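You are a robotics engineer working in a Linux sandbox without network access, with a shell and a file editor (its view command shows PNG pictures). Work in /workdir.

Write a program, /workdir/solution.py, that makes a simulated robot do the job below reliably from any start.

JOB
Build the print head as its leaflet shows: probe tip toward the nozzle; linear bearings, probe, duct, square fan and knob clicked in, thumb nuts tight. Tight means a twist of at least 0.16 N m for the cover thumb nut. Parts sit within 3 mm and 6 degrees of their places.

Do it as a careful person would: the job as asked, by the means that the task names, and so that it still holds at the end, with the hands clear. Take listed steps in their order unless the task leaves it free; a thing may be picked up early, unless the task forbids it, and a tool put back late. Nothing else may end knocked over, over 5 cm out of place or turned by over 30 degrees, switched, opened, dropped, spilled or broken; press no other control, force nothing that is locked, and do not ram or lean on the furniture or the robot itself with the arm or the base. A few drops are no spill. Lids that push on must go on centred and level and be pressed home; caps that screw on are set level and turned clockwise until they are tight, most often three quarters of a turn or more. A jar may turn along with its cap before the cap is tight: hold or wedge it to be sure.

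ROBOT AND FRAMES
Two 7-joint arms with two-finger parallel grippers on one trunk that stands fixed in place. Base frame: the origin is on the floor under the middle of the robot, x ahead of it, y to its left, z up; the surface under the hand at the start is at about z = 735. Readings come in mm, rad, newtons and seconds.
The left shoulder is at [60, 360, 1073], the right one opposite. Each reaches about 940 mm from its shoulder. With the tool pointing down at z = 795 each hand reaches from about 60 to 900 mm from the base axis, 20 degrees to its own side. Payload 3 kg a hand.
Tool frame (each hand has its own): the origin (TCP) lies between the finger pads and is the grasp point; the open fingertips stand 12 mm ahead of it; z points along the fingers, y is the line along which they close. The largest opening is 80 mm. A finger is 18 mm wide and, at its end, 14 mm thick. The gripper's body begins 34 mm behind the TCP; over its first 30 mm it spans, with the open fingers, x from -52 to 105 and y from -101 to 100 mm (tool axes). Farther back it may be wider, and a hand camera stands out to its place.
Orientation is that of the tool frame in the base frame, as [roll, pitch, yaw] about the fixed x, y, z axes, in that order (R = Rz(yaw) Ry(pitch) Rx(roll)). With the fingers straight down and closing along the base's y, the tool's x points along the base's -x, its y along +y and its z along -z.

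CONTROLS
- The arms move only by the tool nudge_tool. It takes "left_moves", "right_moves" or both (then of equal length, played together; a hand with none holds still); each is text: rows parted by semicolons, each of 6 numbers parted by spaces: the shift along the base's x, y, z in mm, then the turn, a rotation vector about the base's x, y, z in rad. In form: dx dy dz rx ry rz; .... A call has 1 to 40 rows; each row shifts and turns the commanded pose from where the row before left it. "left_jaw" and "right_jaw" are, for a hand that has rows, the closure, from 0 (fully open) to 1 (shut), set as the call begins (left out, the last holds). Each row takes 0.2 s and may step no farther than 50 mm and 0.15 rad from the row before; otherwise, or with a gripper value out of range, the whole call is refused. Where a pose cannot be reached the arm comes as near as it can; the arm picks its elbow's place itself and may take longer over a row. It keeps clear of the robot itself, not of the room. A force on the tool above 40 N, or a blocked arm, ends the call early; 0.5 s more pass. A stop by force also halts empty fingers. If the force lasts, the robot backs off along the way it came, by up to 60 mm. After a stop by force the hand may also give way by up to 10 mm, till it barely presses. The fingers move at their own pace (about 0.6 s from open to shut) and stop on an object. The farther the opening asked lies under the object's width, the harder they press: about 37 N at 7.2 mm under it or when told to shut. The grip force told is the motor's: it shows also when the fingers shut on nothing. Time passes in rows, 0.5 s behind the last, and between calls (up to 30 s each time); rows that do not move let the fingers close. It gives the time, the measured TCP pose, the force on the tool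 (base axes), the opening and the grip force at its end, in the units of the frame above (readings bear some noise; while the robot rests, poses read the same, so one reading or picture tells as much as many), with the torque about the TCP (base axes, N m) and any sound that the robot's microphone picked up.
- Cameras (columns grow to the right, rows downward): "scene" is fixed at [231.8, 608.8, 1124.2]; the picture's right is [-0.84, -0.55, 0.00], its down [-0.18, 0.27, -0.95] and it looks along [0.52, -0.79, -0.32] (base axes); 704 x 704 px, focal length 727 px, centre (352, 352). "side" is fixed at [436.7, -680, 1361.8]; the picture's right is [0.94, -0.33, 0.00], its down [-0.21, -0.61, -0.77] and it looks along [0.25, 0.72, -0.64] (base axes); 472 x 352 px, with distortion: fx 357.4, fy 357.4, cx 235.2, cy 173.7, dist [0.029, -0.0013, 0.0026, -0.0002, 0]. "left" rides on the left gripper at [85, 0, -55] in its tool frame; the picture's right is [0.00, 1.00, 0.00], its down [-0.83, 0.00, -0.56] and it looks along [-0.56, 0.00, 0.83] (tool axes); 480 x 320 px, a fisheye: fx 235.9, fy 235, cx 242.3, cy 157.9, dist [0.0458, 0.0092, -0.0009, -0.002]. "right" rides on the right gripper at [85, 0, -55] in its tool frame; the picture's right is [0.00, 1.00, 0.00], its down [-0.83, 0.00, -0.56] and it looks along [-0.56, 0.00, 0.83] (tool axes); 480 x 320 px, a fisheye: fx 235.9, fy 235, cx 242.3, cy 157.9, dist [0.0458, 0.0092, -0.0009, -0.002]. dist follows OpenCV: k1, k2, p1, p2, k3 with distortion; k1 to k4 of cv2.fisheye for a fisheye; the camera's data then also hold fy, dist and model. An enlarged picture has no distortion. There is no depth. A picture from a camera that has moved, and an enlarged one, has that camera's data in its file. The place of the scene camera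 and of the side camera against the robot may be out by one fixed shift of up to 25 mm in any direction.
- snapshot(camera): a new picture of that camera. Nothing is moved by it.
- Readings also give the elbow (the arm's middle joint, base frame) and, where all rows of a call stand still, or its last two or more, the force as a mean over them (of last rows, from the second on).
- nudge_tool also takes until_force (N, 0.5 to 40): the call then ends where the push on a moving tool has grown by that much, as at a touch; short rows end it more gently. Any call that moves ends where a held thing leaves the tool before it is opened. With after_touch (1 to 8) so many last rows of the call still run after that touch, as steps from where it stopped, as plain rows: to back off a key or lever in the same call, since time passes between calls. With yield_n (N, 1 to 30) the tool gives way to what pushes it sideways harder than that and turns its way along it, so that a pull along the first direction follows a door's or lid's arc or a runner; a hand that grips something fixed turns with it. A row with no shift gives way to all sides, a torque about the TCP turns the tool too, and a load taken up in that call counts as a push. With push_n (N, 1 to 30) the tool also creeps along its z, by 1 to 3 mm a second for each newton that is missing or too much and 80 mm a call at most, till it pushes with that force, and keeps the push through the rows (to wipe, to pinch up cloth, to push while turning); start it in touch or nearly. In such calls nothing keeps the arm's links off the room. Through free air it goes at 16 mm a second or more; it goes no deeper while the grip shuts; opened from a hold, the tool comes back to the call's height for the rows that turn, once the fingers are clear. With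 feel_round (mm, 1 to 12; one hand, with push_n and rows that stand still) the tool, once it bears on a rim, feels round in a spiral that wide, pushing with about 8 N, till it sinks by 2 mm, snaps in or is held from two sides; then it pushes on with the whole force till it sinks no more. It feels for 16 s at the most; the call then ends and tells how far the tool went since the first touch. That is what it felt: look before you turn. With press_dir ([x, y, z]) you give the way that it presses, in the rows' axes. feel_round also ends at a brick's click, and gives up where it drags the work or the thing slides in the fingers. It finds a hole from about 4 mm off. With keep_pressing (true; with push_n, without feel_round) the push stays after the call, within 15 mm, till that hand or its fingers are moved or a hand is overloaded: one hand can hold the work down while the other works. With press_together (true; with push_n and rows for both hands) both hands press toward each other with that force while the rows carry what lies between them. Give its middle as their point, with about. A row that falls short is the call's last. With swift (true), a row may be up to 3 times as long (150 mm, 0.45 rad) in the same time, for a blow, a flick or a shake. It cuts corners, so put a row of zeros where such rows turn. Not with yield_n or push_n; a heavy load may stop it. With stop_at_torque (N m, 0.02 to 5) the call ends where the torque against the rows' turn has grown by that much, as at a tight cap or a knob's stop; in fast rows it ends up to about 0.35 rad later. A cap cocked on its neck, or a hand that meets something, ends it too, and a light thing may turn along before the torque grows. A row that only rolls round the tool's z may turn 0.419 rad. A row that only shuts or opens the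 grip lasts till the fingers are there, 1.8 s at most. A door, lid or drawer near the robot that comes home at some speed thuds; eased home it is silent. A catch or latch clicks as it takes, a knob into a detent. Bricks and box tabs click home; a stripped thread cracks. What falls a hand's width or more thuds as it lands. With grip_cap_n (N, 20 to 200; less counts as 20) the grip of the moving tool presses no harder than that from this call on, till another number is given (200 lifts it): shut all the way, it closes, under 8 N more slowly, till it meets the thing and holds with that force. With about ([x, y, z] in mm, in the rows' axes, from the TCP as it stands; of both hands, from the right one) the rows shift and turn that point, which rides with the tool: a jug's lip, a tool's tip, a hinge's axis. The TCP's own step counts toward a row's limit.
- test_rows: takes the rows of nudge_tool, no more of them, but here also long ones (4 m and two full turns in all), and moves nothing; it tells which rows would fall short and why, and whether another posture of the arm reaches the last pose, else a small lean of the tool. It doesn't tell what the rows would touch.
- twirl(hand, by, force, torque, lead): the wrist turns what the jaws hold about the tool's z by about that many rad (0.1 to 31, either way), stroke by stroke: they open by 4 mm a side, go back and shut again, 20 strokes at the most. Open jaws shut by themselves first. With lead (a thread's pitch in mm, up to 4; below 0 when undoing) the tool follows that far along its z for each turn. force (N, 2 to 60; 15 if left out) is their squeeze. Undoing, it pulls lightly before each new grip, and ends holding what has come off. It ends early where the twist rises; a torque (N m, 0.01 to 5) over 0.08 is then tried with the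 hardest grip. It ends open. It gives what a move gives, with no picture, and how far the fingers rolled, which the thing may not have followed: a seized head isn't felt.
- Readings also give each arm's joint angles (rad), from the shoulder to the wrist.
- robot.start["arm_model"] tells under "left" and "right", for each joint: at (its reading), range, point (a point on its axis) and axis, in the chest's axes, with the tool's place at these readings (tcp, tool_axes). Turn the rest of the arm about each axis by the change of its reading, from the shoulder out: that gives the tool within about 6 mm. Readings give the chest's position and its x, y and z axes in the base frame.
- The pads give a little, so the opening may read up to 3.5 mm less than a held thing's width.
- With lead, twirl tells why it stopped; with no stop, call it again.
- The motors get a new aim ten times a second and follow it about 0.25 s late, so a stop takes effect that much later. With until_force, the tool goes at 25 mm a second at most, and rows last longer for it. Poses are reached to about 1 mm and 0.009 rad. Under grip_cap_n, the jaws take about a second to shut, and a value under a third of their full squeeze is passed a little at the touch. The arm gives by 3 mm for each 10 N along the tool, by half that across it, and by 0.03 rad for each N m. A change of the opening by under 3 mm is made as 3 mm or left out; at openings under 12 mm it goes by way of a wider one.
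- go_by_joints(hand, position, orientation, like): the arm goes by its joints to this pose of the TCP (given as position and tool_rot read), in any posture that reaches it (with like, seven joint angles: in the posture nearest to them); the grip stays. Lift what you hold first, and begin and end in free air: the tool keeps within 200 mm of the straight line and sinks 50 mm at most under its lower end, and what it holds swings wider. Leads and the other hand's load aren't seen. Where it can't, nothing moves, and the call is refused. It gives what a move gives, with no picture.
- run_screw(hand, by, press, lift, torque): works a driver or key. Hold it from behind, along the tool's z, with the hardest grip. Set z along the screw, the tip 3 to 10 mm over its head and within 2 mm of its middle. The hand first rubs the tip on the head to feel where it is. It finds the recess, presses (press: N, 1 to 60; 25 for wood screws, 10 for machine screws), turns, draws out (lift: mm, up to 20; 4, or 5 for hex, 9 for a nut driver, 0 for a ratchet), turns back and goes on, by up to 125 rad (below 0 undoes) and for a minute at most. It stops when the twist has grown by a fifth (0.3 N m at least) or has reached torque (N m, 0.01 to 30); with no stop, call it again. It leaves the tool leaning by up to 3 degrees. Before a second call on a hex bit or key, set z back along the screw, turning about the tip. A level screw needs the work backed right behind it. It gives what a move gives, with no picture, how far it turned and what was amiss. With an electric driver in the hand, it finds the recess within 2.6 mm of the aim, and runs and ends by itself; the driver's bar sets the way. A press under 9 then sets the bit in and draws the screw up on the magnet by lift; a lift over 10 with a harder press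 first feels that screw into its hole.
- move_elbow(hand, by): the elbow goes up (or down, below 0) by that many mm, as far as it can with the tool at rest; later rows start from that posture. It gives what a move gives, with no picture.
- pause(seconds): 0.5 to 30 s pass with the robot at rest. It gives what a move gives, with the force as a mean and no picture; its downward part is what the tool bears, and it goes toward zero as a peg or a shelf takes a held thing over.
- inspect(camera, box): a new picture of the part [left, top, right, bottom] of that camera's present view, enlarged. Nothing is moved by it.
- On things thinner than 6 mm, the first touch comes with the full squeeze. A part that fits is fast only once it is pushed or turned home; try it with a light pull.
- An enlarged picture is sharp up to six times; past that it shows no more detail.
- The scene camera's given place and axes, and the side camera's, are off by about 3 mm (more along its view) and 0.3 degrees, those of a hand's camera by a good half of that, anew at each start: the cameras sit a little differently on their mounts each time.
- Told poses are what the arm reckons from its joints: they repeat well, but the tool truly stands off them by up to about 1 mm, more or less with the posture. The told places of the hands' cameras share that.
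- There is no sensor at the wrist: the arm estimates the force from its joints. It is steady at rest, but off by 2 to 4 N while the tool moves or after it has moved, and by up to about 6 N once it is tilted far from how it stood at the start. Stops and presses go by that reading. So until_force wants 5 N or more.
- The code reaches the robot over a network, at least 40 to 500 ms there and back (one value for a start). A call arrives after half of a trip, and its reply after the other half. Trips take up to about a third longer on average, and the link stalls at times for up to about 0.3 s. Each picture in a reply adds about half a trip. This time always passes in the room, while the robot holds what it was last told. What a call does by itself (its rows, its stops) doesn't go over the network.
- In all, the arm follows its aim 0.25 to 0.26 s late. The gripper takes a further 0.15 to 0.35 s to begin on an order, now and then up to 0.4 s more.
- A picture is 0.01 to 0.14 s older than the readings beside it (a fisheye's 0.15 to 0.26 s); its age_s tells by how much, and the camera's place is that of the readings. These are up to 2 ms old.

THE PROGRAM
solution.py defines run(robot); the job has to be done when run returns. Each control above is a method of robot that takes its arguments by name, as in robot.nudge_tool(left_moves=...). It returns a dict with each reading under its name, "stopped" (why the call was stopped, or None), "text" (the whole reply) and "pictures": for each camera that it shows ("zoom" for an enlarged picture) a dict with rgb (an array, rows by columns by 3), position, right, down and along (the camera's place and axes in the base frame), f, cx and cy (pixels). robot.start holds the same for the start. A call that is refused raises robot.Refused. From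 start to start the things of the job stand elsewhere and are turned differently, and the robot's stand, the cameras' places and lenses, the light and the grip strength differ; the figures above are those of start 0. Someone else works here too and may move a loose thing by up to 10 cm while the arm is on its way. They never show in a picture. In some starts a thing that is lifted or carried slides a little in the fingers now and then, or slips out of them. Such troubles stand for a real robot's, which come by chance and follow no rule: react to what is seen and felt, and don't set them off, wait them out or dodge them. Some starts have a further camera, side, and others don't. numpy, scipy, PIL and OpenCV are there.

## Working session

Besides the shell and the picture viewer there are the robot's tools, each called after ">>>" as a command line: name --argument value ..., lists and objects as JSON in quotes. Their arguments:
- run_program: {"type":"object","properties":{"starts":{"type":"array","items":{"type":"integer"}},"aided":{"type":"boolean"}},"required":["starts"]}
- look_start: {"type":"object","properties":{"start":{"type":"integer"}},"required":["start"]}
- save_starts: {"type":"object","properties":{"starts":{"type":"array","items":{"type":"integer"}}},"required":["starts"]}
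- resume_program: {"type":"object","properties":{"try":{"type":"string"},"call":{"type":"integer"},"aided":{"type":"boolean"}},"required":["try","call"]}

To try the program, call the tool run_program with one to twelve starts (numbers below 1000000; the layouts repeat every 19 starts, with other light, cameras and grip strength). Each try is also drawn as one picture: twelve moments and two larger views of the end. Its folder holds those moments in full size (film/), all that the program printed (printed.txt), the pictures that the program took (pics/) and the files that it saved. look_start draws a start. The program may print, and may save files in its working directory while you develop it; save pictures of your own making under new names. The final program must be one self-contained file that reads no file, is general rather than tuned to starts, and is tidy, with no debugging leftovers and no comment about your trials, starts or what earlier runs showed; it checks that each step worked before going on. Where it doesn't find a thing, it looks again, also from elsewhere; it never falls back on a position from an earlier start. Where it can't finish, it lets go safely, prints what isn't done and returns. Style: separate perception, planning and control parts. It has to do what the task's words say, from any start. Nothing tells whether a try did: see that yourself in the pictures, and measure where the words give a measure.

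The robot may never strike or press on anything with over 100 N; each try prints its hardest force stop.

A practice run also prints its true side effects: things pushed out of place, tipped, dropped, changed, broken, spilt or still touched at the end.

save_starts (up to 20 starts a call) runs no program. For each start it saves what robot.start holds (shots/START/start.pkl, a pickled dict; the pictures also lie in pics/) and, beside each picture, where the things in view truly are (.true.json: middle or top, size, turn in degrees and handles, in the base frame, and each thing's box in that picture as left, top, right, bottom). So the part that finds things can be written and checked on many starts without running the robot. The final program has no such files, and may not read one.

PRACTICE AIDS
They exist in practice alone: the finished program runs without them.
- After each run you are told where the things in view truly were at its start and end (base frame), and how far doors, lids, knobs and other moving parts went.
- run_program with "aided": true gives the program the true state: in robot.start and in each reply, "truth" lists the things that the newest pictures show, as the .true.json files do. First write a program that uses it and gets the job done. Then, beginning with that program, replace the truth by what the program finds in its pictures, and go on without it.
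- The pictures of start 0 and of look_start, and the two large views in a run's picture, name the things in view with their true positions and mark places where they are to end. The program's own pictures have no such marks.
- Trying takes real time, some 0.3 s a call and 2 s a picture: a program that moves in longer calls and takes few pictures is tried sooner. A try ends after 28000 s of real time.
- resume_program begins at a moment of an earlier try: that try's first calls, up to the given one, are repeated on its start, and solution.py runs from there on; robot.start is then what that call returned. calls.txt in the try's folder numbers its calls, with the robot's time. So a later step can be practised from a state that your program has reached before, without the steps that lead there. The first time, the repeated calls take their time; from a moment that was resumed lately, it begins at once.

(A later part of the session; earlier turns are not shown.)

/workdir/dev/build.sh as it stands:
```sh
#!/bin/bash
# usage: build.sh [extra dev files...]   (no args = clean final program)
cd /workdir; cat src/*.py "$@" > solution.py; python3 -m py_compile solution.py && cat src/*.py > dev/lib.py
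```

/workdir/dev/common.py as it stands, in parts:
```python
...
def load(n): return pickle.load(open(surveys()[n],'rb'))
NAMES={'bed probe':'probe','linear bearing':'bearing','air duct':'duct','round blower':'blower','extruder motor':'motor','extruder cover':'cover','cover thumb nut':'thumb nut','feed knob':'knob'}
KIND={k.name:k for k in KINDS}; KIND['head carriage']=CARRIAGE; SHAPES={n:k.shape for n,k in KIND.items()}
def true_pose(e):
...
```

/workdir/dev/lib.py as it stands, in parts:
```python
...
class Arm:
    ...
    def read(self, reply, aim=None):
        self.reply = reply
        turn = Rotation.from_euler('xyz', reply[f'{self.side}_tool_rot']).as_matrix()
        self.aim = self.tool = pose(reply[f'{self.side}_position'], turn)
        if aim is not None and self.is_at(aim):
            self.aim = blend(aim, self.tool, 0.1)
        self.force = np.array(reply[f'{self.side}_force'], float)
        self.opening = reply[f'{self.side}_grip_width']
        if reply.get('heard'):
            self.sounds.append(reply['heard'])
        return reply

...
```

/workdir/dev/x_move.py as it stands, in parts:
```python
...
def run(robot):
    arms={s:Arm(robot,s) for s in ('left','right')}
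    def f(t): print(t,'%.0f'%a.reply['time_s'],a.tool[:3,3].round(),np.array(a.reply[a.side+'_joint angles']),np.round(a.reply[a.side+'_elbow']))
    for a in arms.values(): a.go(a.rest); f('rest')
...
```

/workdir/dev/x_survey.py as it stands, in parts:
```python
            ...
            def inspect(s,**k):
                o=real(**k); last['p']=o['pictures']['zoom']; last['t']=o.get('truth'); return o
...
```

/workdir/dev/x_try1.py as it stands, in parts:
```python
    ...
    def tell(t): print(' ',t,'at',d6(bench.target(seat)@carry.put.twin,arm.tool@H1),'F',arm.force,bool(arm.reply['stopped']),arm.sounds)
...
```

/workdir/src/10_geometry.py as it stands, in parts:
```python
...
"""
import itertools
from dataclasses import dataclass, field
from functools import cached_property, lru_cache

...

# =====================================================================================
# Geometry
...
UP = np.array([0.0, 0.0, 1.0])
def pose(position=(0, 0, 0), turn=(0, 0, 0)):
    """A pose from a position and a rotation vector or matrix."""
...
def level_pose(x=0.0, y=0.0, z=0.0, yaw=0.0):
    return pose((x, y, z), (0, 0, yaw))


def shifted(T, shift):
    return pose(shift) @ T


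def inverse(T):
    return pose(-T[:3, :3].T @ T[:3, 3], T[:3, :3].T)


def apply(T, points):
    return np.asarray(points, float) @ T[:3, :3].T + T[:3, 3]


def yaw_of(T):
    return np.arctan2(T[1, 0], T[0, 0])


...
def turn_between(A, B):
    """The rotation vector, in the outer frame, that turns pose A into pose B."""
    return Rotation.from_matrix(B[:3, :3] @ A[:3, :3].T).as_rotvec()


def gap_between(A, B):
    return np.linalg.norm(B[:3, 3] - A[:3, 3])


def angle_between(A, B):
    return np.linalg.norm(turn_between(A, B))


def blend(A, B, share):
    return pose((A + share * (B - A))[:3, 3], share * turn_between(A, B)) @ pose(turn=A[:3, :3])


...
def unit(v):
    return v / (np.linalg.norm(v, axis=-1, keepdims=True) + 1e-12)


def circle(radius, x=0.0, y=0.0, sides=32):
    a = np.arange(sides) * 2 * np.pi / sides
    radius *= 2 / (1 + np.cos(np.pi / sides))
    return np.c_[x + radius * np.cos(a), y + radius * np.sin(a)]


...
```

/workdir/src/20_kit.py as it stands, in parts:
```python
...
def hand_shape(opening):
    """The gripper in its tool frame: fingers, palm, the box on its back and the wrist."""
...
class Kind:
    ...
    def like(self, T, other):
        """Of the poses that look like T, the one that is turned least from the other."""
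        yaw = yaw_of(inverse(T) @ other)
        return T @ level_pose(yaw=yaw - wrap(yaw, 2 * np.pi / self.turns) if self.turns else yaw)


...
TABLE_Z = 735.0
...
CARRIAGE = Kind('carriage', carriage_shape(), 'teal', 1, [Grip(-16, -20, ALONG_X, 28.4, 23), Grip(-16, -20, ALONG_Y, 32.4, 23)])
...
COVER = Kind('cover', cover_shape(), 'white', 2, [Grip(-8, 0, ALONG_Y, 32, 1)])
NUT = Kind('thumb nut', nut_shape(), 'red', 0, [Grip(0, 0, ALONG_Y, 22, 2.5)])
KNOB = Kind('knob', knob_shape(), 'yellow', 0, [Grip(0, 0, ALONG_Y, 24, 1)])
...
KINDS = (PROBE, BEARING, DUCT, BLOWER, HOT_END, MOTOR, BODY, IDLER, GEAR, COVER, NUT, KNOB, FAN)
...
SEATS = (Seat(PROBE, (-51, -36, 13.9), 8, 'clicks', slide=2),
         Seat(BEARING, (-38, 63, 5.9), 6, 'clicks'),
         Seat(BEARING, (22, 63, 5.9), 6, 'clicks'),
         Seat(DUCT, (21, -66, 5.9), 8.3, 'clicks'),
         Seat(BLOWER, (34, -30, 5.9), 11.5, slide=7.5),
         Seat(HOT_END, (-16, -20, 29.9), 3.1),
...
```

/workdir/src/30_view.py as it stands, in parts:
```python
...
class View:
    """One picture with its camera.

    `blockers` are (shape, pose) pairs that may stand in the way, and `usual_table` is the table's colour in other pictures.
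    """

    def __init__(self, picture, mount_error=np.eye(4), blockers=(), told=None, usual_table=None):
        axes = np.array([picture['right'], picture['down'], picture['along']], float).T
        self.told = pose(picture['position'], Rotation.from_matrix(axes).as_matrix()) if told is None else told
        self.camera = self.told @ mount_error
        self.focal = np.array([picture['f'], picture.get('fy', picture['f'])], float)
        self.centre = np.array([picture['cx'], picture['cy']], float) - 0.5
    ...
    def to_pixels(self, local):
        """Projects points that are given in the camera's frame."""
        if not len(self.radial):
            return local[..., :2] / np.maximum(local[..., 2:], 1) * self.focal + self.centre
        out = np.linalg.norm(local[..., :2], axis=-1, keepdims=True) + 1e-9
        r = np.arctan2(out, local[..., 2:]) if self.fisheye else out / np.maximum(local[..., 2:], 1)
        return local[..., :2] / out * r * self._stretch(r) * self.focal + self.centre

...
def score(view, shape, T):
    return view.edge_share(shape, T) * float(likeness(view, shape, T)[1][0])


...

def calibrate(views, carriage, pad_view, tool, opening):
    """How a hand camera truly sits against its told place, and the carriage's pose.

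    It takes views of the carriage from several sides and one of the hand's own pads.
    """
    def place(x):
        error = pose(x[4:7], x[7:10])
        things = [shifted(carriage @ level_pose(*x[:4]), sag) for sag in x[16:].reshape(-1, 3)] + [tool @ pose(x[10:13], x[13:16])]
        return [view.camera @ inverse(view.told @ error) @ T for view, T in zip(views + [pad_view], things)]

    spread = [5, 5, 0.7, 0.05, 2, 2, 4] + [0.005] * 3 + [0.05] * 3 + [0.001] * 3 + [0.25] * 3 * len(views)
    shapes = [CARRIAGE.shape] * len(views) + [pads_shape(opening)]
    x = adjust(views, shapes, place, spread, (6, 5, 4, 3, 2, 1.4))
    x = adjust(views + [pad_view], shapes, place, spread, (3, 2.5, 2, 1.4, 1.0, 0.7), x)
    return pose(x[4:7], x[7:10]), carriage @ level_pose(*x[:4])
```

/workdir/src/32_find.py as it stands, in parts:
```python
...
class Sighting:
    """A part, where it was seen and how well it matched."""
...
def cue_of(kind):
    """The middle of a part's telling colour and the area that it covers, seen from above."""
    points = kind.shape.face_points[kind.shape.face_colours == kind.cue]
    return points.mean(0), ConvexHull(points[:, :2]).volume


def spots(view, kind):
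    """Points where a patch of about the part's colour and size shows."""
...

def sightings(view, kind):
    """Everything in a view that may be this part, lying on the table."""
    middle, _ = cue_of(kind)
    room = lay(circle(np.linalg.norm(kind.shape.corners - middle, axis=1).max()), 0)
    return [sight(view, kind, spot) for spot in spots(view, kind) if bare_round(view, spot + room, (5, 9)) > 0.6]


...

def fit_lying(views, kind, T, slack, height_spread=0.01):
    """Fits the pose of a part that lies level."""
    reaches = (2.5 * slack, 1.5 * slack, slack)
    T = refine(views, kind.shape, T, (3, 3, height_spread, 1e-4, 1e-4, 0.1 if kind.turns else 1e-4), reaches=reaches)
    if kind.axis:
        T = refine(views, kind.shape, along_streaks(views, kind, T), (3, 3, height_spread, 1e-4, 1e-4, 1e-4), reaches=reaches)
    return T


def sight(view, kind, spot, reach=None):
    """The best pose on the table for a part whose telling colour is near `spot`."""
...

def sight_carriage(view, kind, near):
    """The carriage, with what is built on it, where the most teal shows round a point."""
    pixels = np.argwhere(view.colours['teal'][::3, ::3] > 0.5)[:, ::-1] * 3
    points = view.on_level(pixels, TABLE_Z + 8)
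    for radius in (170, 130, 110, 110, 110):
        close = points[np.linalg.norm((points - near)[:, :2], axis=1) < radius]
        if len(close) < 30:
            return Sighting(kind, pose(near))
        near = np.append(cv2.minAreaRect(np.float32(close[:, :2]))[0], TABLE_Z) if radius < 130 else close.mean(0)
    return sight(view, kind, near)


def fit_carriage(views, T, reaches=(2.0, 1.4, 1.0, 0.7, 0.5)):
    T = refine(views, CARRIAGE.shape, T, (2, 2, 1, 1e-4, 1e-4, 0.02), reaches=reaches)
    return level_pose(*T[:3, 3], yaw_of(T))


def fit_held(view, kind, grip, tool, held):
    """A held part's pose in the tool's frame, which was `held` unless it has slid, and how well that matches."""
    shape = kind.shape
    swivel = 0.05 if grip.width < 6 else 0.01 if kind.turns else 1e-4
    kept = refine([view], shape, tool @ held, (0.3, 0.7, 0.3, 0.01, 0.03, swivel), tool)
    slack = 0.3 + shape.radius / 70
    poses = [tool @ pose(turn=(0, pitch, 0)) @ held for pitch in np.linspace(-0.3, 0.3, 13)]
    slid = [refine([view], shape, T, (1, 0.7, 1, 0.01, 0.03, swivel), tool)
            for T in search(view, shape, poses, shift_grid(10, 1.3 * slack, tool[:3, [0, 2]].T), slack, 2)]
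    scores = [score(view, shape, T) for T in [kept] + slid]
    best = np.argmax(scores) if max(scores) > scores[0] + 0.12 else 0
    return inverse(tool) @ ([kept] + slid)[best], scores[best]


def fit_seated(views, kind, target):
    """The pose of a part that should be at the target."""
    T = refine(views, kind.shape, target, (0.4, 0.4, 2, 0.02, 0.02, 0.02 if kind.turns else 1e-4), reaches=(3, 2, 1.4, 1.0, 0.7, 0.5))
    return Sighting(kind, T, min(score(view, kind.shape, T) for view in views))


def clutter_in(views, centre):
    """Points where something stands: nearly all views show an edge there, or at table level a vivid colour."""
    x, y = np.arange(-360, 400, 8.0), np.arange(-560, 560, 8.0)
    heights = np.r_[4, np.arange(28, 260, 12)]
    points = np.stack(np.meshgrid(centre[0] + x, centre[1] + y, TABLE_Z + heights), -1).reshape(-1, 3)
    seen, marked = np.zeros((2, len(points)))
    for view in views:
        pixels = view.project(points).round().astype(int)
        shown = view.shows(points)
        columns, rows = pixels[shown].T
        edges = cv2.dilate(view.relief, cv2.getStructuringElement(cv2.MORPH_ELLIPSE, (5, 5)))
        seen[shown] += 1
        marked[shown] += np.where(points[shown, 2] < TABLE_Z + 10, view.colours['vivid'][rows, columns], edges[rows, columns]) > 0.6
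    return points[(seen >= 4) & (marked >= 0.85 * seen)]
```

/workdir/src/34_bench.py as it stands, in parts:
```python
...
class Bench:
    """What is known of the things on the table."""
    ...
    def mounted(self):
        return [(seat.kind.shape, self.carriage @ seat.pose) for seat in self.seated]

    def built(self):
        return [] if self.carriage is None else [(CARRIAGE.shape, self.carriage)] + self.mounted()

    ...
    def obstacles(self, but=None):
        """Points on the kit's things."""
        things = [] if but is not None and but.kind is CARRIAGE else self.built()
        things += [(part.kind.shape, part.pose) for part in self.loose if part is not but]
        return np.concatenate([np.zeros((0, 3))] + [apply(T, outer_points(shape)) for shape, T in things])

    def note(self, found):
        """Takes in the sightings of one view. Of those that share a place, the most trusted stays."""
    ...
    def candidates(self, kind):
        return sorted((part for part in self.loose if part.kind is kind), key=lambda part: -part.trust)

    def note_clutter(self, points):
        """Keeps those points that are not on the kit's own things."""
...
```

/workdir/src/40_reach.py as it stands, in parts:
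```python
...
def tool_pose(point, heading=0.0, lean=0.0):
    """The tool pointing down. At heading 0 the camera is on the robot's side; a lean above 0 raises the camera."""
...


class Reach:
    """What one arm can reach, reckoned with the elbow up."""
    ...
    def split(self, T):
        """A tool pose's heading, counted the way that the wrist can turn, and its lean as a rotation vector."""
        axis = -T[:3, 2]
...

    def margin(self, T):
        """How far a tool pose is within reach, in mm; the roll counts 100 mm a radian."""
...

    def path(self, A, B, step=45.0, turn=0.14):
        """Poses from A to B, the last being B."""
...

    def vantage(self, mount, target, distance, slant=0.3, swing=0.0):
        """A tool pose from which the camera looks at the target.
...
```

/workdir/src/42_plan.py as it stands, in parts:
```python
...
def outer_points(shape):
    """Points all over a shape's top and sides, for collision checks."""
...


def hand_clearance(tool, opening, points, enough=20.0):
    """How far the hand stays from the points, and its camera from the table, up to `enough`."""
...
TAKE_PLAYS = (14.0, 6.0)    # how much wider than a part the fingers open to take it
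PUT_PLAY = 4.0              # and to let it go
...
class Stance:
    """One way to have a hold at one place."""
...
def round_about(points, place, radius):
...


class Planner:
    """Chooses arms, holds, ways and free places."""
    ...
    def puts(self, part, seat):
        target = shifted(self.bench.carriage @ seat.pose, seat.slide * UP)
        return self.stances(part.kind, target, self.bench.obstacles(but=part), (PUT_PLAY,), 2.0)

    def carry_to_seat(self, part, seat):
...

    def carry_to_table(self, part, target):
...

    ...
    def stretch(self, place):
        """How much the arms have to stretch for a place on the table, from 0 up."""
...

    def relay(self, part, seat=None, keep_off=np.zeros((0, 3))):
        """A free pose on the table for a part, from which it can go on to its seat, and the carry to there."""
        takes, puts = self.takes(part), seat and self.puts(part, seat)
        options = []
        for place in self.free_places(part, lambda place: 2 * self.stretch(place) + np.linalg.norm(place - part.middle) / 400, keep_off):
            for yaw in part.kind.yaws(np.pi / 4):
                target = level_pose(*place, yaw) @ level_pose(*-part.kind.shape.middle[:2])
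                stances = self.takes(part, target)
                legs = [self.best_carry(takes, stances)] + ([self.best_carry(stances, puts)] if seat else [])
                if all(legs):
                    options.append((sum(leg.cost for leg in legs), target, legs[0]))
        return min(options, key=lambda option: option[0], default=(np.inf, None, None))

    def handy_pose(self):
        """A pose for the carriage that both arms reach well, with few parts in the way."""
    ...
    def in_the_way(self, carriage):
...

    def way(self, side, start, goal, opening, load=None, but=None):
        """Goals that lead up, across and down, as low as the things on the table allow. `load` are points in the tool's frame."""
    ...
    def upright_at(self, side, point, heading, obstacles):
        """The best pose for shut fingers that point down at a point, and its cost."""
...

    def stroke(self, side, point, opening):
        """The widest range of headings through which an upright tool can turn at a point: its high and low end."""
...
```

```bash
cd /workdir && python3 - <<'E'
s=open('src/42_plan.py').read()
s=s.replace("""    def relay(self, part, seat=None, keep_off=np.zeros((0, 3))):
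        \"\"\"A free pose on the table for a part, from which it can go on to its seat, and the carry to there.\"\"\"
        takes, puts = self.takes(part), seat and self.puts(part, seat)
""","""    def relay(self, part, takes, seat=None, keep_off=np.zeros((0, 3))):
        \"\"\"The cost, pose and carry for laying a part on a free place, from which it can go on to its seat.\"\"\"
        puts = seat and self.puts(part, seat)
""")
open('src/42_plan.py','w').write(s)
E
cat > src/50_arm.py <<'E'
# =====================================================================================
# Control
# =====================================================================================

FULL_OPENING = 80.0
GIVE = 0.4      # how far the tool has to be sent past a touch for each newton of push


class Trouble(Exception):
    """A step did not go as it should."""


def as_rows(start, poses):
    steps = [np.r_[(B - A)[:3, 3], turn_between(A, B)] for A, B in zip([start] + poses, poses)]
    return '; '.join(' '.join(f'{value:.5f}' for value in step) for step in steps)


class Arm:
    """One arm with its gripper and camera.

    `tool` is the measured pose and `aim` the commanded one, round which the measured pose scatters.
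    """

    def __init__(self, robot, side):
        self.robot, self.side = robot, side
        start = robot.start
        self.reach = Reach(pose(start['chest position'], np.array(start['chest axes']).T), start['arm_model'][side])
        self.sounds = []
        self.read(start)
        self.lens = View(start['pictures'][side])
        self.mount = inverse(self.tool) @ self.lens.told
        self.mount_error = np.eye(4)
        self.usual_table = None
        outward = np.sign(self.reach.shoulder[1])
        self.rest = tool_pose(self.reach.shoulder + (290, 210 * outward, -30), 0.3 * outward)

    def read(self, reply):
        turn = Rotation.from_euler('xyz', reply[f'{self.side}_tool_rot']).as_matrix()
        self.aim = self.tool = pose(reply[f'{self.side}_position'], turn)
        self.twist = reply[f'{self.side}_moment'][2]
        self.opening = reply[f'{self.side}_grip_width']
        self.squeeze = reply[f'{self.side}_gripper_force']
        self.joints = reply[f'{self.side}_joint angles']
        self.stopped = reply.get('stopped')
        if reply.get('heard'):
            self.sounds.append(reply['heard'])

    @property
    def is_holding(self):
        return self.opening > 2 and self.squeeze > 8

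    def is_at(self, goal):
        return gap_between(self.tool, goal) < 2.5 and angle_between(self.tool, goal) < 0.03

    def nudge(self, poses, opening=None, **options):
        """Sends the tool through the poses. Tells whether it was stopped on the way."""
        if opening is not None:
            options[f'{self.side}_jaw'] = float(np.clip(1 - opening / FULL_OPENING, 0, 1))
        options[f'{self.side}_moves'] = as_rows(self.aim, poses)
        self.read(self.robot.nudge_tool(**options))
        if not self.stopped:
            self.aim = poses[-1]
        return bool(self.stopped)

    def go(self, *goals, step=45.0, opening=None):
        """Moves through free air by way of the goals."""
        legs = [(A, B) for A, B in zip([self.aim, *goals], goals) if not np.allclose(A, B)]
        poses = [T for A, B in legs for T in self.reach.path(A, B, step)] or [goals[-1]]
        for first in range(0, len(poses), 40):
            leg = poses[first:first + 40]
            if not self.nudge(leg, opening) and not self.is_at(leg[-1]) and gap_between(self.tool, leg[-1]) < 20:
                self.aim = self.tool
                self.nudge(self.reach.path(self.aim, leg[-1], step))
            if self.stopped or not self.is_at(leg[-1]):
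                self.aim = self.tool
                raise Trouble(f"the {self.side} hand {self.stopped or 'fell short'}")
            self.aim = blend(self.aim, self.tool, 0.1)

    def settle(self, goal, within=0.3, tries=3):
        """Comes down on the goal, and again till the tool is centred on it."""
        for _ in range(tries):
            self.go(shifted(goal, 7 * UP), goal, step=4.0)
            miss = (self.tool - goal)[:3, 3]
            self.aim = blend(self.aim, self.tool, 0.6)
            if np.hypot(miss[0], miss[1]) < within and angle_between(self.tool, goal) < 0.007:
                break

    def lower(self, goal, force, step=1.5):
        """Goes down to the goal unless the push grows by `force` first. Tells whether it touched."""
        over = shifted(goal, max(0.0, self.aim[2, 3] - goal[2, 3] - 0.5) * UP)
        step = max(step, gap_between(over, goal) / 36)
        touched = self.nudge([over] + self.reach.path(over, goal, step), until_force=force)
        level = shifted(goal, (self.tool - goal)[2, 3] * UP)
        if touched and self.is_at(level):
            self.aim = level
        elif not touched and not self.is_at(goal):
            self.nudge([level])
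        return touched

    def rise(self, by, step=15.0):
        self.go(shifted(self.aim, max(by, 0.0) * UP), step=step)

    def open(self, opening):
        self.nudge([self.aim], opening)

    def roll(self, point, heading, step, **options):
        """Turns the upright tool, at a point, to a heading. Tells whether it was stopped on the way."""
        start = self.heading
        count = int(min(40, abs(heading - start) // step + 1))
        return self.nudge([tool_pose(point, h) for h in np.linspace(start, heading, count + 1)[1:]], **options)

    @property
    def heading(self):
        return self.reach.split(self.aim)[0]

    def unwind(self):
        """Brings the elbow back up if the arm has twisted away from its plain posture."""
        if abs(self.joints[2]) > 1.2:
            self.read(self.robot.move_elbow(hand=self.side, by=300))

    def view(self, picture, blockers=()):
        blockers = [(hand_shape(round(self.opening)), self.tool), *blockers]
        return View(picture, self.mount_error, blockers, self.tool @ self.mount, self.usual_table)

    def snapshot(self):
        return self.view(self.robot.snapshot(camera=self.side)['pictures'][self.side])

    def look(self, point, radius, blockers=()):
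        """An enlarged picture of what lies within `radius` of a point."""
        local = apply(inverse(self.tool @ self.mount), point)
        size = self.lens.size
        half = min(max(radius * self.lens.focal[0] / np.linalg.norm(local), size[0] / 12), size[1] / 2)
        middle = np.clip(self.lens.to_pixels(local), half, size - half)
        box = [int(round(v)) for v in (*(middle - half), *(middle + half))]
        return self.view(self.robot.inspect(camera=self.side, box=box)['pictures']['zoom'], blockers)


E
cat > src/55_hands.py <<'E'
TILE_SPACING = np.array([170.0, 200.0, 0.0])
CALIBRATION_VIEWS = ((0.1, 0.0), (0.65, 1.0), (0.7, -0.5), (0.5, -2.0))     # slant and swing


class Scout:
    """Moves the arms over the table, one at a time, and keeps what is known of it up to date."""

    def __init__(self, robot):
        self.robot = robot
        self.arms = {side: Arm(robot, side) for side in ('left', 'right')}
        self.arm = self.arms['left']
        self.bench = Bench()
        self.planner = Planner({side: arm.reach for side, arm in self.arms.items()}, self.bench)
        self.surveys = 0

    def use(self, side):
        """Makes one arm the working one, with the other out of its way."""
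        for arm in self.arms.values():
            if arm.side != side:
                self.park(arm)
        self.arm = self.arms[side]

    def use_nearest(self, point):
        self.use(min(self.arms.values(), key=lambda arm: np.linalg.norm(arm.reach.shoulder - point) - 60 * (arm is self.arm)).side)

    def park(self, arm):
        if not arm.is_at(arm.rest):
            self.arm = arm
            arm.rise(TABLE_Z + 130 - arm.aim[2, 3], 45)
            self.travel(arm.rest, FULL_OPENING)

    def travel(self, goal, opening=None, load=None, but=None):
        arm = self.arm
        arm.go(*self.planner.way(arm.side, arm.aim, goal, opening or arm.opening, load, but), opening=opening)

    def look_from_above(self, point, radius, distance=380, slant=0.3, swing=0.0, blockers=()):
        arm = self.arm
        for farther in (0, 40, 80, 120):
            goal = arm.reach.vantage(arm.mount, point, distance + farther, slant, swing * arm.reach.roll_sense)
            if hand_clearance(goal, arm.opening, self.bench.clutter) > 15:
                break
        self.travel(goal)
        return arm.look(point, radius, blockers)

    def carriage_places(self):
        """Where to look for the carriage: where it last was, where teal showed at the start, then all over."""
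        if self.bench.carriage is not None:
            yield self.bench.carriage[:3, 3]
        views = [View(picture) for picture in self.robot.start['pictures'].values()]
        seen = sorted((spot for view in views for spot in spots(view, CARRIAGE)), key=lambda spot: np.hypot(*spot[:2]))
        yield from [spot for spot in seen if spot[0] > 250 and np.hypot(*spot[:2]) < 900][:3]
        yield from (np.array([x, y, TABLE_Z]) for x in (420, 660) for y in (0, 260, -260))

    def find_carriage(self):
        head = self.bench.head()
        for place in self.carriage_places():
            for radius in (210, 140):
                found = sight_carriage(self.look_from_above(place, radius), head, place)
                place = found.pose[:3, 3]
                if found.score > 0.5:
                    self.bench.carriage = found.pose
                    return
                if found.score == 0:
                    break
        raise Trouble('the carriage was not found')

    def calibrate(self, side):
        """Finds how an arm's camera truly sits."""
        self.use(side)
        self.find_carriage()
        arm, middle = self.arm, self.bench.carriage[:3, 3] + 15 * UP
        views = [self.look_from_above(middle, 105, 270, slant, swing) for slant, swing in CALIBRATION_VIEWS]
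        pads = arm.look(arm.tool[:3, 3], 58)
        pads.blockers = []
        error, carriage = calibrate(views, self.bench.carriage, pads, arm.tool, arm.opening)
        for view in views:
            view.camera = view.told @ error
        if min(score(view, CARRIAGE.shape, carriage) for view in views) < 0.45:
            raise Trouble('the views of the carriage do not agree')
        arm.mount_error, arm.usual_table, self.bench.carriage = error, views[0].table_colour, carriage

    def survey(self, kinds=KINDS):
        """Looks over the table round the carriage, from other places each time."""
        first = not len(self.bench.ground)
        self.surveys += 1
        rows, columns = (3, 4) if self.surveys % 2 else (4, 5)
        middle = self.bench.carriage[:3, 3] - (40, 0, 0)
        wide = []
        for k, column in enumerate(np.arange(columns) - (columns - 1) / 2):
            for row in (np.arange(rows) - (rows - 1) / 2) * (-1) ** k:
                place = middle + TILE_SPACING * (row, column, 0)
                self.use_nearest(place)
                view = self.look_from_above(place, 135, slant=0.4 if first else 0.25)
                self.bench.note([found for kind in kinds for found in sightings(view, kind)])
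                if first:
                    wide.append(self.arm.snapshot())
        if first:
            self.bench.note_clutter(clutter_in(wide, self.bench.carriage[:3, 3]))

    def seek(self, kind, place, radius=140):
        """Looks for a part round the place where it last was."""
        place = np.array([*place[:2], TABLE_Z])
        self.bench.note(sightings(self.look_from_above(place, radius, slant=0.2, blockers=self.bench.built()), kind))

    def confirm(self, part):
        """Takes a second look at a part that has been seen only once, and so may be a mere picture of one."""
        self.use_nearest(part.middle)
        view = self.look_from_above(part.middle, part.kind.shape.radius + 50, slant=0.1)
        self.bench.loose.remove(part)
        again = sight(view, part.kind, apply(part.pose, cue_of(part.kind)[0]))
        if again.score > LIKELY and np.linalg.norm(again.middle - part.middle) < 5:
            again.views = 2
            self.bench.note([again])
        else:
            self.bench.note([found for found in sightings(view, part.kind) if found.score > part.score])

    def locate(self, kind):
        """A loose part of this kind, seen from two sides."""
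        for search_again in (False, True, True):
            if search_again:
                self.survey({seat.kind for seat in SEATS if seat not in self.bench.seated})
            for _ in range(6):
                parts = self.bench.candidates(kind)
                if not parts:
                    break
                if parts[0].views > 1:
                    return parts[0]
                self.confirm(parts[0])
        raise Trouble(f'no {kind.name} was found')


E
cat > src/60_build.py <<'E'
CLEAR_HEIGHT = 78.0     # over the table, at which a part passes over all of the carriage
CLICK_FORCE = 32.0
TIGHT_TWIST = 0.16      # N m
POKES = [(0.0, 0.0), (0.0, 0.0), *circle(1.1, sides=4), *circle(1.7, sides=8)[1::2]]


@dataclass
class Load:
    """The part in the hand."""
    part: Sighting
    hold: Hold
    held: np.ndarray    # its pose in the tool's frame


class Builder(Scout):
    """Takes the parts, puts them on the carriage and checks each."""

    def __init__(self, robot):
        super().__init__(robot)
        self.load = None
        self.delivered = False      # whether the present step's part has been let go at its seat
        self.doubts = []

    def build(self):
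        for side in self.arms:
            self.persist(self.calibrate, side)
        self.persist(self.survey)
        for seat in SEATS:
            self.planner.failed.clear()
            self.delivered = False
            self.persist(self.mount, seat, tries=8)
            self.bench.seated.append(seat)

    def persist(self, step, *arguments, tries=3):
        for left in reversed(range(tries)):
            try:
                return step(*arguments)
            except (Trouble, self.robot.Refused) as trouble:
                if not left:
                    raise Trouble(trouble) from None
                print(f'Trying again: {trouble}')
            with suppress(Trouble, self.robot.Refused):
                self.recover()

    def recover(self):
        """Lifts the hand clear, and looks for its part if that has slipped out."""
        arm = self.arm
        lost = self.load if not arm.is_holding else None
        if lost:
            self.load = None
        if not self.load:
            arm.open(arm.opening + 6)
        arm.rise(max(10, TABLE_Z + 120 - arm.aim[2, 3]))
        arm.unwind()
        if lost and lost.part.kind is CARRIAGE:
            self.find_carriage()
        elif lost:
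            arm.open(FULL_OPENING)
            self.seek(lost.part.kind, arm.tool[:3, 3])

    def finish(self):
        """Lays down what is still held and clears the hands away."""
        for step in (self.recover, self.lay_aside) if self.load else ():
            with suppress(Trouble, self.robot.Refused):
                step()
        for arm in sorted(self.arms.values(), key=lambda arm: arm is not self.arm):
            with suppress(Trouble):
                self.persist(self.park, arm)

    # ----- taking, carrying and laying down

    def take(self, part, carry):
        self.use(carry.side)
        self.planner.failed.append((carry.side, carry.hold))
        arm, kind, grip = self.arm, part.kind, carry.hold.grip
        to_tool = carry.take.twin @ carry.hold.tool
        self.travel(arm.reach.overlook(arm.mount, part.pose @ to_tool, part.middle), FULL_OPENING)
        high = arm.look(part.middle, kind.shape.radius + 18)
        seen = sight(high, kind, apply(part.pose, cue_of(kind)[0]))
        self.follow(part, seen.pose, seen.score)

        tool = part.pose @ to_tool
        hover = shifted(tool, (TABLE_Z + kind.shape.high[2] + 20 - tool[2, 3]) * UP)
        arm.go(shifted(hover, max(10, TABLE_Z + 85 - hover[2, 3]) * UP), opening=grip.width + TAKE_PLAYS[0])
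        if arm.lower(hover, 12, 5):
            raise Trouble(f'something is in the way over the {kind.name}')
        low = arm.look(part.middle, kind.shape.radius + 8)
        T = fit_lying([high, low], kind, part.pose, 0.6, 0.05 if kind.axis else 1.0)
        self.follow(part, T, score(low, kind.shape, T))

        tool = part.pose @ to_tool
        if carry.take.play != TAKE_PLAYS[0]:
            arm.open(grip.width + carry.take.play)
        arm.lower(tool, 10, 4)
        if arm.tool[2, 3] > tool[2, 3] + 3.5:
            raise Trouble(f'the fingers met something at the {kind.name}')
        arm.open(0)
        if abs(arm.opening - (grip.width - 0.9)) > 2.2:
            raise Trouble(f'the fingers did not close on the {kind.name} as they should')
        held = inverse(carry.hold.tool)
        miss = (inverse(arm.tool) @ tool)[:3, 3]
        self.load = Load(part, carry.hold, shifted(held, miss * (1, 0, 1)))
        if part in self.bench.loose:
            self.bench.loose.remove(part)
        arm.rise(20)

    def follow(self, part, T, merit):
        """Takes a fresh pose for a part. If the part has gone or moved much, it has to be planned for anew."""
        T, before = part.kind.like(T, part.pose), part.pose
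        if merit > LIKELY - 0.07:
            part.pose = T
            if gap_between(T, before) < 6 and angle_between(T, before) < 0.15:
                return
        elif part.kind is not CARRIAGE:
            self.bench.loose.remove(part)
            self.arm.rise(TABLE_Z + 100 - self.arm.aim[2, 3])
            self.arm.open(FULL_OPENING)
            self.seek(part.kind, part.middle)
        if part.kind is CARRIAGE:
            self.find_carriage()
        raise Trouble(f'the {part.kind.name} is not where it was seen')

    def carry_to(self, goal):
        load = self.load
        self.travel(goal, load=apply(load.held, load.part.kind.shape.corners), but=load.part)
        self.check_load()

    def check_load(self):
        """Looks how the part sits in the fingers."""
        arm, load = self.arm, self.load
        kind = load.part.kind
        if not arm.is_holding:
            raise Trouble(f'the {kind.name} slipped out of the fingers')
        if kind is not CARRIAGE:
            view = arm.look(apply(arm.tool @ load.held, kind.shape.middle), kind.shape.radius + 9)
            load.held, _ = fit_held(view, kind, load.hold.grip, arm.tool, load.held)

    def lay_down(self, target, stance):
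        arm, load = self.arm, self.load
        self.carry_to(shifted(target @ stance.twin @ inverse(load.held), 25 * UP))
        tool = target @ stance.twin @ inverse(load.held)
        arm.go(shifted(tool, 22 * UP))
        arm.lower(shifted(tool, -4 * UP), 8, 2)
        if arm.tool[2, 3] > tool[2, 3] + 6:
            self.bench.clutter = np.r_[self.bench.clutter, target[None, :3, 3]]
            raise Trouble(f'there is no room to lay the {load.part.kind.name} down')
        arm.open(load.hold.grip.width + stance.play)
        self.load = None
        if load.part.kind is CARRIAGE:
            self.bench.carriage = target
        else:
            self.bench.loose.append(Sighting(load.part.kind, target, 1.0, views=2))
        arm.rise(load.part.kind.shape.high[2] + 20)

    def lay_aside(self):
        """Lays the held part on a free place."""
        _, target, carry = self.planner.relay(self.load.part, {(self.arm.side, self.load.hold): Stance(np.eye(4), 0, 0)})
        if carry:
            self.lay_down(target, carry.put)
        else:
            self.lay_down(self.load.part.kind.like(self.load.part.pose, self.arm.tool @ self.load.held), Stance(np.eye(4), PUT_PLAY, 0))

    def shift(self, part, target, carry):
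        """Moves a thing to another place on the table."""
        if carry is None:
            raise Trouble(f'there is no way to move the {part.kind.name}')
        self.take(part, carry)
        self.lay_down(target, carry.put)

    def bring_near(self):
        """Brings the carriage to where both arms reach all of it."""
        target = self.planner.handy_pose()
        if target is None:
            return
        for part in self.planner.in_the_way(target):
            keep_off = apply(target, outer_points(CARRIAGE.shape))
            self.shift(part, *self.planner.relay(part, self.planner.takes(part), keep_off=keep_off)[1:])
        carriage = Sighting(CARRIAGE, self.bench.carriage)
        self.shift(carriage, target, self.planner.carry_to_table(carriage, target))

    # ----- mounting

    def mount(self, seat):
        if not self.delivered:
            if self.load and self.load.part.kind is not seat.kind:
                self.lay_aside()
            if not self.load:
                self.fetch(seat)
            self.insert(seat)
        self.fasten(seat)

    def fetch(self, seat):
        """Takes up the part for a seat, by way of a free place if no one hold serves at both ends."""
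        planner = self.planner
        if not self.bench.seated and planner.stretch(self.bench.carriage[:3, 3]) > 0.2:
            self.bring_near()
        part = self.locate(seat.kind)
        carry = planner.carry_to_seat(part, seat)
        if carry is None or carry.cost > 4:
            cost, target, first_leg = planner.relay(part, planner.takes(part), seat)
            if carry is None or cost + 1.5 < carry.cost:
                self.shift(part, target, first_leg)
                part = self.bench.loose[-1]
                carry = planner.carry_to_seat(part, seat)
        if carry is None:
            raise Trouble(f'no arm can bring the {seat.kind.name} to its seat')
        self.take(part, carry)

    def view_seat(self, seat, radius):
        """A picture of the carriage round a seat, past the held part."""
        arm = self.arm
        middle = (apply(self.bench.carriage, seat.place) + seat.entry * UP + arm.tool[:3, 3]) / 2
        return arm.look(middle, radius, self.bench.mounted() + [(seat.kind.shape, arm.tool @ self.load.held)])

    def follow_carriage(self, views, reaches=(4, 3, 2, 1.4, 1.0, 0.7, 0.5)):
        T = fit_carriage(views, self.bench.carriage, reaches)
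        if score(views[-1], CARRIAGE.shape, T) < 0.5:
            self.arm.rise(TABLE_Z + 130 - self.arm.aim[2, 3])
            self.find_carriage()
            raise Trouble('the carriage was not where it had been')
        self.bench.carriage = T

    def insert(self, seat):
        """Lowers the held part into its seat, feeling round if it will not go in, and lets go."""
        arm, load = self.arm, self.load
        stance = self.planner.puts(load.part, seat).get((arm.side, load.hold))
        if stance is None:
            self.lay_aside()
            raise Trouble(f'the {seat.kind.name} has to be held another way')

        def tool_at(height, offset=(0, 0)):
            return self.bench.carriage @ shifted(seat.pose, (*offset, height)) @ stance.twin @ inverse(load.held)

        self.carry_to(tool_at(max(seat.entry + 35, CLEAR_HEIGHT - seat.place[2])))
        views = [self.view_seat(seat, 75)]
        self.follow_carriage(views)
        for offset in POKES:
            if hand_clearance(tool_at(seat.slide + 2), arm.opening, self.bench.obstacles()) < -0.5:
                break
            arm.go(tool_at(seat.entry + 5), step=20)
            self.follow_carriage(views + [self.view_seat(seat, 60)], (2, 1.4, 1.0, 0.7, 0.5))
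            self.check_load()
            views = []
            arm.sounds.clear()
            arm.settle(tool_at(seat.entry + 2.5, offset))
            arm.lower(tool_at(seat.slide or -6, offset), 12)
            depth = (tool_at(seat.entry) - arm.tool)[2, 3]
            if depth > min(3, seat.entry / 2) or self.heard_click or not arm.is_holding:
                if seat.fixing == 'clicks' and not seat.slide and not self.heard_click and arm.is_holding:
                    arm.lower(shifted(arm.aim, -14 * UP), CLICK_FORCE, 1)
                arm.open(load.hold.grip.width + PUT_PLAY)
                self.load, self.delivered = None, True
                return
            arm.rise(5)
        arm.rise(TABLE_Z + 120 - arm.aim[2, 3])
        self.lay_aside()
        raise Trouble(f'the {seat.kind.name} did not go in as it was held')

    @property
    def heard_click(self):
        return any('snap' in sound or 'click' in sound for sound in self.arm.sounds)

    def fasten(self, seat):
        """Checks a part that has been let go at its seat, and presses or screws it home."""
        tight = seat.fixing == 'screws' and self.screw(seat)
        for presses in range(3):
            height = self.height_in_seat(seat)
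            if height < 1.8 and (seat.fixing != 'clicks' or self.heard_click or presses == 2):
                break
            if presses == 2 or seat.fixing == 'screws':
                raise Trouble(f'the {seat.kind.name} stands {height:.1f} mm over its seat')
            self.press(seat)
        if seat.fixing == 'clicks' and not self.heard_click:
            self.doubts.append(f'the {seat.kind.name} is in place, but no click was heard')
        if seat.fixing == 'screws' and not tight:
            self.doubts.append(f'a {seat.kind.name} is down, but its twist was not felt to reach {TIGHT_TWIST} N m')

    def height_in_seat(self, seat):
        """How far the part still stands over its seat. It is in trouble if it is not there at all."""
        arm, bench = self.arm, self.bench
        arm.rise(TABLE_Z + max(CLEAR_HEIGHT + 12, seat.place[2] + seat.entry + 55) - arm.aim[2, 3])
        arm.open(FULL_OPENING)
        view = arm.look(apply(bench.carriage, seat.place), 70, bench.mounted() + [(seat.kind.shape, bench.carriage @ seat.pose)])
        self.follow_carriage([view])
        view.blockers[-1] = (CARRIAGE.shape, bench.carriage)
        target = bench.carriage @ seat.pose
        part = fit_seated([view], seat.kind, target)
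        error = inverse(target) @ part.pose
        if part.score < LIKELY - 0.07 or np.hypot(*error[:2, 3]) > 2.6 or abs(yaw_of(error)) > 0.09:
            self.delivered = False
            self.seek(seat.kind, target[:3, 3])
            raise Trouble(f'the {seat.kind.name} is not in its seat')
        return error[2, 3]

    def press(self, seat):
        """Presses on the middle of a part with shut fingers."""
        arm, target = self.arm, self.bench.carriage @ seat.pose
        points = apply(target, outer_points(seat.kind.shape))
        top = np.append(target[:2, 3], round_about(points, target[:3, 3], 9)[:, 2].max(initial=0))
        goal, cost = self.planner.upright_at(arm.side, top, arm.heading, np.r_[self.bench.obstacles(), points])
        if cost == np.inf:
            raise Trouble(f'there is no room to press the {seat.kind.name} home')
        arm.go(shifted(goal, (arm.aim - goal)[2, 3] * UP), shifted(goal, (seat.entry + 4) * UP), opening=0, step=20)
        arm.lower(shifted(goal, -15 * UP), CLICK_FORCE if seat.fixing == 'clicks' else 10, 1)

    # ----- screwing

    def screw(self, seat):
        """Runs a nut down and tightens it, bearing on it so that the carriage stays put. Tells whether it felt tight."""
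        arm = self.arm
        point = apply(self.bench.carriage, seat.place) + 18.5 * UP
        wide = NUT.grips[0].width + 10
        first, last = self.planner.stroke(arm.side, point, wide)
        if first - last < 1.2:
            raise Trouble('there is no room to turn the thumb nut')
        first, end = min(first, last + 0.6 + 1.5 * np.pi), last + 0.6
        arm.open(wide)
        upright = tool_pose(point, np.clip(arm.heading, last, first))
        arm.go(shifted(upright, max(0.0, (arm.aim - upright)[2, 3]) * UP), upright, step=8)
        idle, twists, turned = [], [], 0.0
        while turned < 75 and len(twists) < 6 and sum(twist > TIGHT_TWIST for twist in twists) < 2:
            arm.roll(point, min(first, max(arm.heading, end) + 0.6) if twists else first, 0.4)
            idle.append(arm.twist)
            arm.open(0)
            if abs(arm.opening - NUT.grips[0].width) > 2.5:
                arm.open(wide)
                return False
            pressed = point - min(GIVE * 0.42 * arm.squeeze, 6) * UP
            while arm.heading > end + 0.05:
                start = arm.heading
                arm.roll(pressed, start, 1)
                limit = max(0.08, 0.15 - (arm.twist - np.mean(idle + [0.0])))
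                stiff = twists or arm.roll(pressed, end, 0.2, stop_at_torque=limit)
                twist = self.feel_twist(pressed) - np.mean(idle + [0.0]) if stiff else 0
                turned += start - arm.heading
                if twist > 0.11:
                    twists.append(twist)
                    break
                twists = []
            arm.roll(point, arm.heading, 1, opening=wide)
        return max(twists, default=0) > TIGHT_TWIST

    def feel_twist(self, pressed):
        """Turns on by half a radian in small steps; gives the mean reading of the twist."""
        arm, readings = self.arm, []
        arm.roll(pressed, arm.heading, 1)
        for _ in range(5):
            arm.roll(pressed, arm.heading - 0.11, 1)
            readings.append(arm.twist)
        return np.mean(readings)


def run(robot):
    builder = Builder(robot)
    try:
        builder.build()
    except Trouble as trouble:
        print(f'Gave up: {trouble}')
    builder.finish()
    missing = [seat.kind.name for seat in SEATS if seat not in builder.bench.seated]
    print('Not mounted: ' + ', '.join(missing) if missing else 'The print head is built.')
    for doubt in builder.doubts:
        print(f'In doubt: {doubt}')
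E
python3 - <<'E'
s=open('/workdir/src/10_geometry.py').read().replace("import itertools\n","import itertools\nfrom contextlib import suppress\n"); open('/workdir/src/10_geometry.py','w').write(s)
s=open('/workdir/src/40_reach.py').read().rstrip('\n')+'''

    def overlook(self, mount, tool, target):
        """The tool pose, turned like `tool`, from which the camera has the target steeply below it."""
        options = []
        for distance, slant in itertools.product((180, 200), np.arange(0.25, 0.7, 0.05)):
            slant += max(0.0, -tool[2, 0])
            camera = target + distance * (np.cos(slant) * UP + np.sin(slant) * unit(tool[:3, 0] * (1, 1, 0)))
            T = shifted(tool, camera - (tool @ mount)[:3, 3])
            options.append(shifted(T, max(0.0, target[2] + 75 - T[2, 3], TABLE_Z + 95 - T[2, 3]) * UP))
        return max(options + [shifted(tool, 90 * UP)], key=lambda T: min(self.margin(T), 6))


'''
open('/workdir/src/40_reach.py','w').write(s)
E
cat > dev/x_log.py <<'E'


import pickle,time,sys,traceback,io
np.set_printoptions(precision=1,suppress=True,linewidth=200)
LOG=[]; SPY=None; FLOG=open('log.txt','w')
NAMES={'bed probe':'probe','linear bearing':'bearing','air duct':'duct','round blower':'blower','extruder motor':'motor','extruder cover':'cover','cover thumb nut':'thumb nut','feed knob':'knob','head carriage':'carriage'}
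KIND={k.name:k for k in KINDS+(CARRIAGE,)}
_print=print
def say(*a): _print(SPY.n,*a,file=FLOG,flush=True)
def print(*a,**k):
    if k: return _print(*a,**k)
    _print(SPY.n,*[str(x)[:170] for x in a]); say('!!',*a)
def true_pose(e):
    k=KIND[NAMES.get(e['name'],e['name'])]
    return k,level_pose(*e['centre'],np.radians(e['yaw']))@pose(-k.shape.middle)
class Spy:
    def __init__(s,r): s.r=r; s.start=r.start; s.Refused=r.Refused; s.n=0; s.f=open('calls2.txt','w')
    def __getattr__(s,name):
        def call(**k):
            try: o=getattr(s.r,name)(**k)
            finally: s.n+=1
            for p in (o.get('pictures') or {}).values(): p['n']=s.n
            side='left' if 'left_moves' in k or k.get('hand')=='left' else 'right'
            if f'{side}_position' in o:
                kk={a[-7:]:(b.count(';')+1 if 'moves' in a else round(float(b),2) if isinstance(b,float) else b) for a,b in k.items()}
                extra=[l for l in o['text'].split('\n') if not l.startswith(('left_','right_','time_s','chest')) and 'joints allow' not in l]
                print(s.n,'t%.0f'%o['time_s'],name[:5],side[0],kk,o[side+'_position'],'F',o[side+'_force'],'Mz',o[side+'_moment'][2],'w',o[side+'_grip_width'],o[side+'_gripper_force'],'q',np.array(o[side+'_joint angles'])[[0,1,2,6]],'|',' '.join(extra).replace(': the force on the tool changed by as much as was asked; the commanded pose now lies on the row\'s line, as far along as the tool got','')[:400],file=s.f,flush=True)
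            else: print(s.n,name,k.get('camera'),file=s.f,flush=True)
            return o
        return call
_vinit=View.__init__
def _init(self,picture,*a,**k):
    _vinit(self,picture,*a,**k); self.meta={q:v for q,v in picture.items() if q!='rgb'}
View.__init__=_init
def d6(A,B):
    D=inverse(A)@B; return '%s%s'%(D[:3,3],np.degrees(turn_between(np.eye(4),D)))
def plain(x):
    if isinstance(x,View): return dict(view=x.meta,err=inverse(x.told)@x.camera,told=x.told,blockers=plain(x.blockers),usual=x.usual_table)
    if isinstance(x,Shape): return ('shape',next((q.name for q in KIND.values() if q.shape is x),None) or int(round(2*abs(x.corners[:,1][x.corners[:,2]>11]).min())))
    if isinstance(x,Kind): return ('kind',x.name)
    if isinstance(x,Grip): return ('grip',vars(x))
    if isinstance(x,Seat): return ('seat',SEATS.index(x))
    if isinstance(x,Sighting): return ('sighting',x.kind.name,x.pose.copy(),x.score,x.views)
    if isinstance(x,Bench): return ('bench',x.carriage,plain(x.seated),plain(x.loose),x.clutter,x.ground)
    if isinstance(x,(list,tuple)): return [plain(y) for y in x]
    return x
DEPTH=[0]
def record(name,tell):
    f=globals()[name]
    def g(*a):
        if DEPTH[0]: return f(*a)
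        args=plain(a); DEPTH[0]+=1
        try: r=f(*a); t=tell(r,*a)
        finally: DEPTH[0]-=1
        LOG.append((SPY.n,name,args,plain(r)))
        if t: say(name,t)
        return r
    globals()[name]=g
record('sightings',lambda r,v,k:None)
record('sight',lambda r,v,k,*a:'%s %.2f %s'%(k.name,r.score,r.middle))
record('sight_carriage',lambda r,*a:'%.2f %s'%(r.score,r.pose[:3,3]))
record('calibrate',lambda r,*a:'%s %s'%(d6(np.eye(4),r[0]),r[1][:3,3]))
record('fit_lying',lambda r,vs,k,T,*a:'%s %.2f'%(d6(T,r),score(vs[-1],k.shape,r)))
record('fit_carriage',lambda r,vs,T,*a:'%s %.2f'%(d6(T,r),score(vs[-1],CARRIAGE.shape,r)))
record('fit_held',lambda r,v,k,g,tool,held,*a:'%s %.2f'%(d6(np.eye(4),r[0]@inverse(held)),r[1]))
record('fit_seated',lambda r,vs,k,T,*a:'%s %.2f'%(d6(T,r.pose),r.score))
record('clutter_in',lambda r,*a:len(r))
def trace(name,tell,after=None):
    f=getattr(Builder,name)
    def g(self,*a):
        say('>',name,tell(self,*a)); r=f(self,*a)
        if after: say('<',name,after(self,r))
        return r
    setattr(Builder,name,g)
def _mount(b,seat):
    LOG.append((SPY.n,'mount',plain([seat,b.bench]),{s:(a.mount_error,a.usual_table,a.aim,a.mount) for s,a in b.arms.items()}))
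    pickle.dump(LOG,open('log.pkl','wb')); return '======== '+seat.kind.name
trace('mount',_mount)
trace('take',lambda b,p,c:'%s %s %.2f v%d %s g%d f%d lean %.2f play %d cost %.1f'%(p.kind.name,p.middle,p.score,p.views,c.side,p.kind.grips.index(c.hold.grip),c.hold.flipped,c.hold.lean,c.take.play,c.cost),lambda b,r:b.arm.opening)
trace('lay_down',lambda b,T,s:T[:3,3]); trace('press',lambda b,s:'',lambda b,r:b.arm.sounds)
trace('feel_twist',lambda b,p:'',lambda b,r:'%.2f'%r); trace('screw',lambda b,s:'',lambda b,r:r)
_lower=Arm.lower
def _lw(self,goal,force,*a):
    r=_lower(self,goal,force,*a); say('lower',force,r,(self.tool-goal)[:3,3],self.sounds); return r
Arm.lower=_lw
_run=run
def run(robot):
    global SPY
    SPY=Spy(robot); t0=time.time()
    try: _run(SPY)
    except Exception: traceback.print_exc(file=sys.stdout)
    pickle.dump(LOG,open('log.pkl','wb')); _print('real %.0f cpu %.0f'%(time.time()-t0,time.process_time()))
E
dev/build.sh dev/x_log.py
```

```text
(no output)
```

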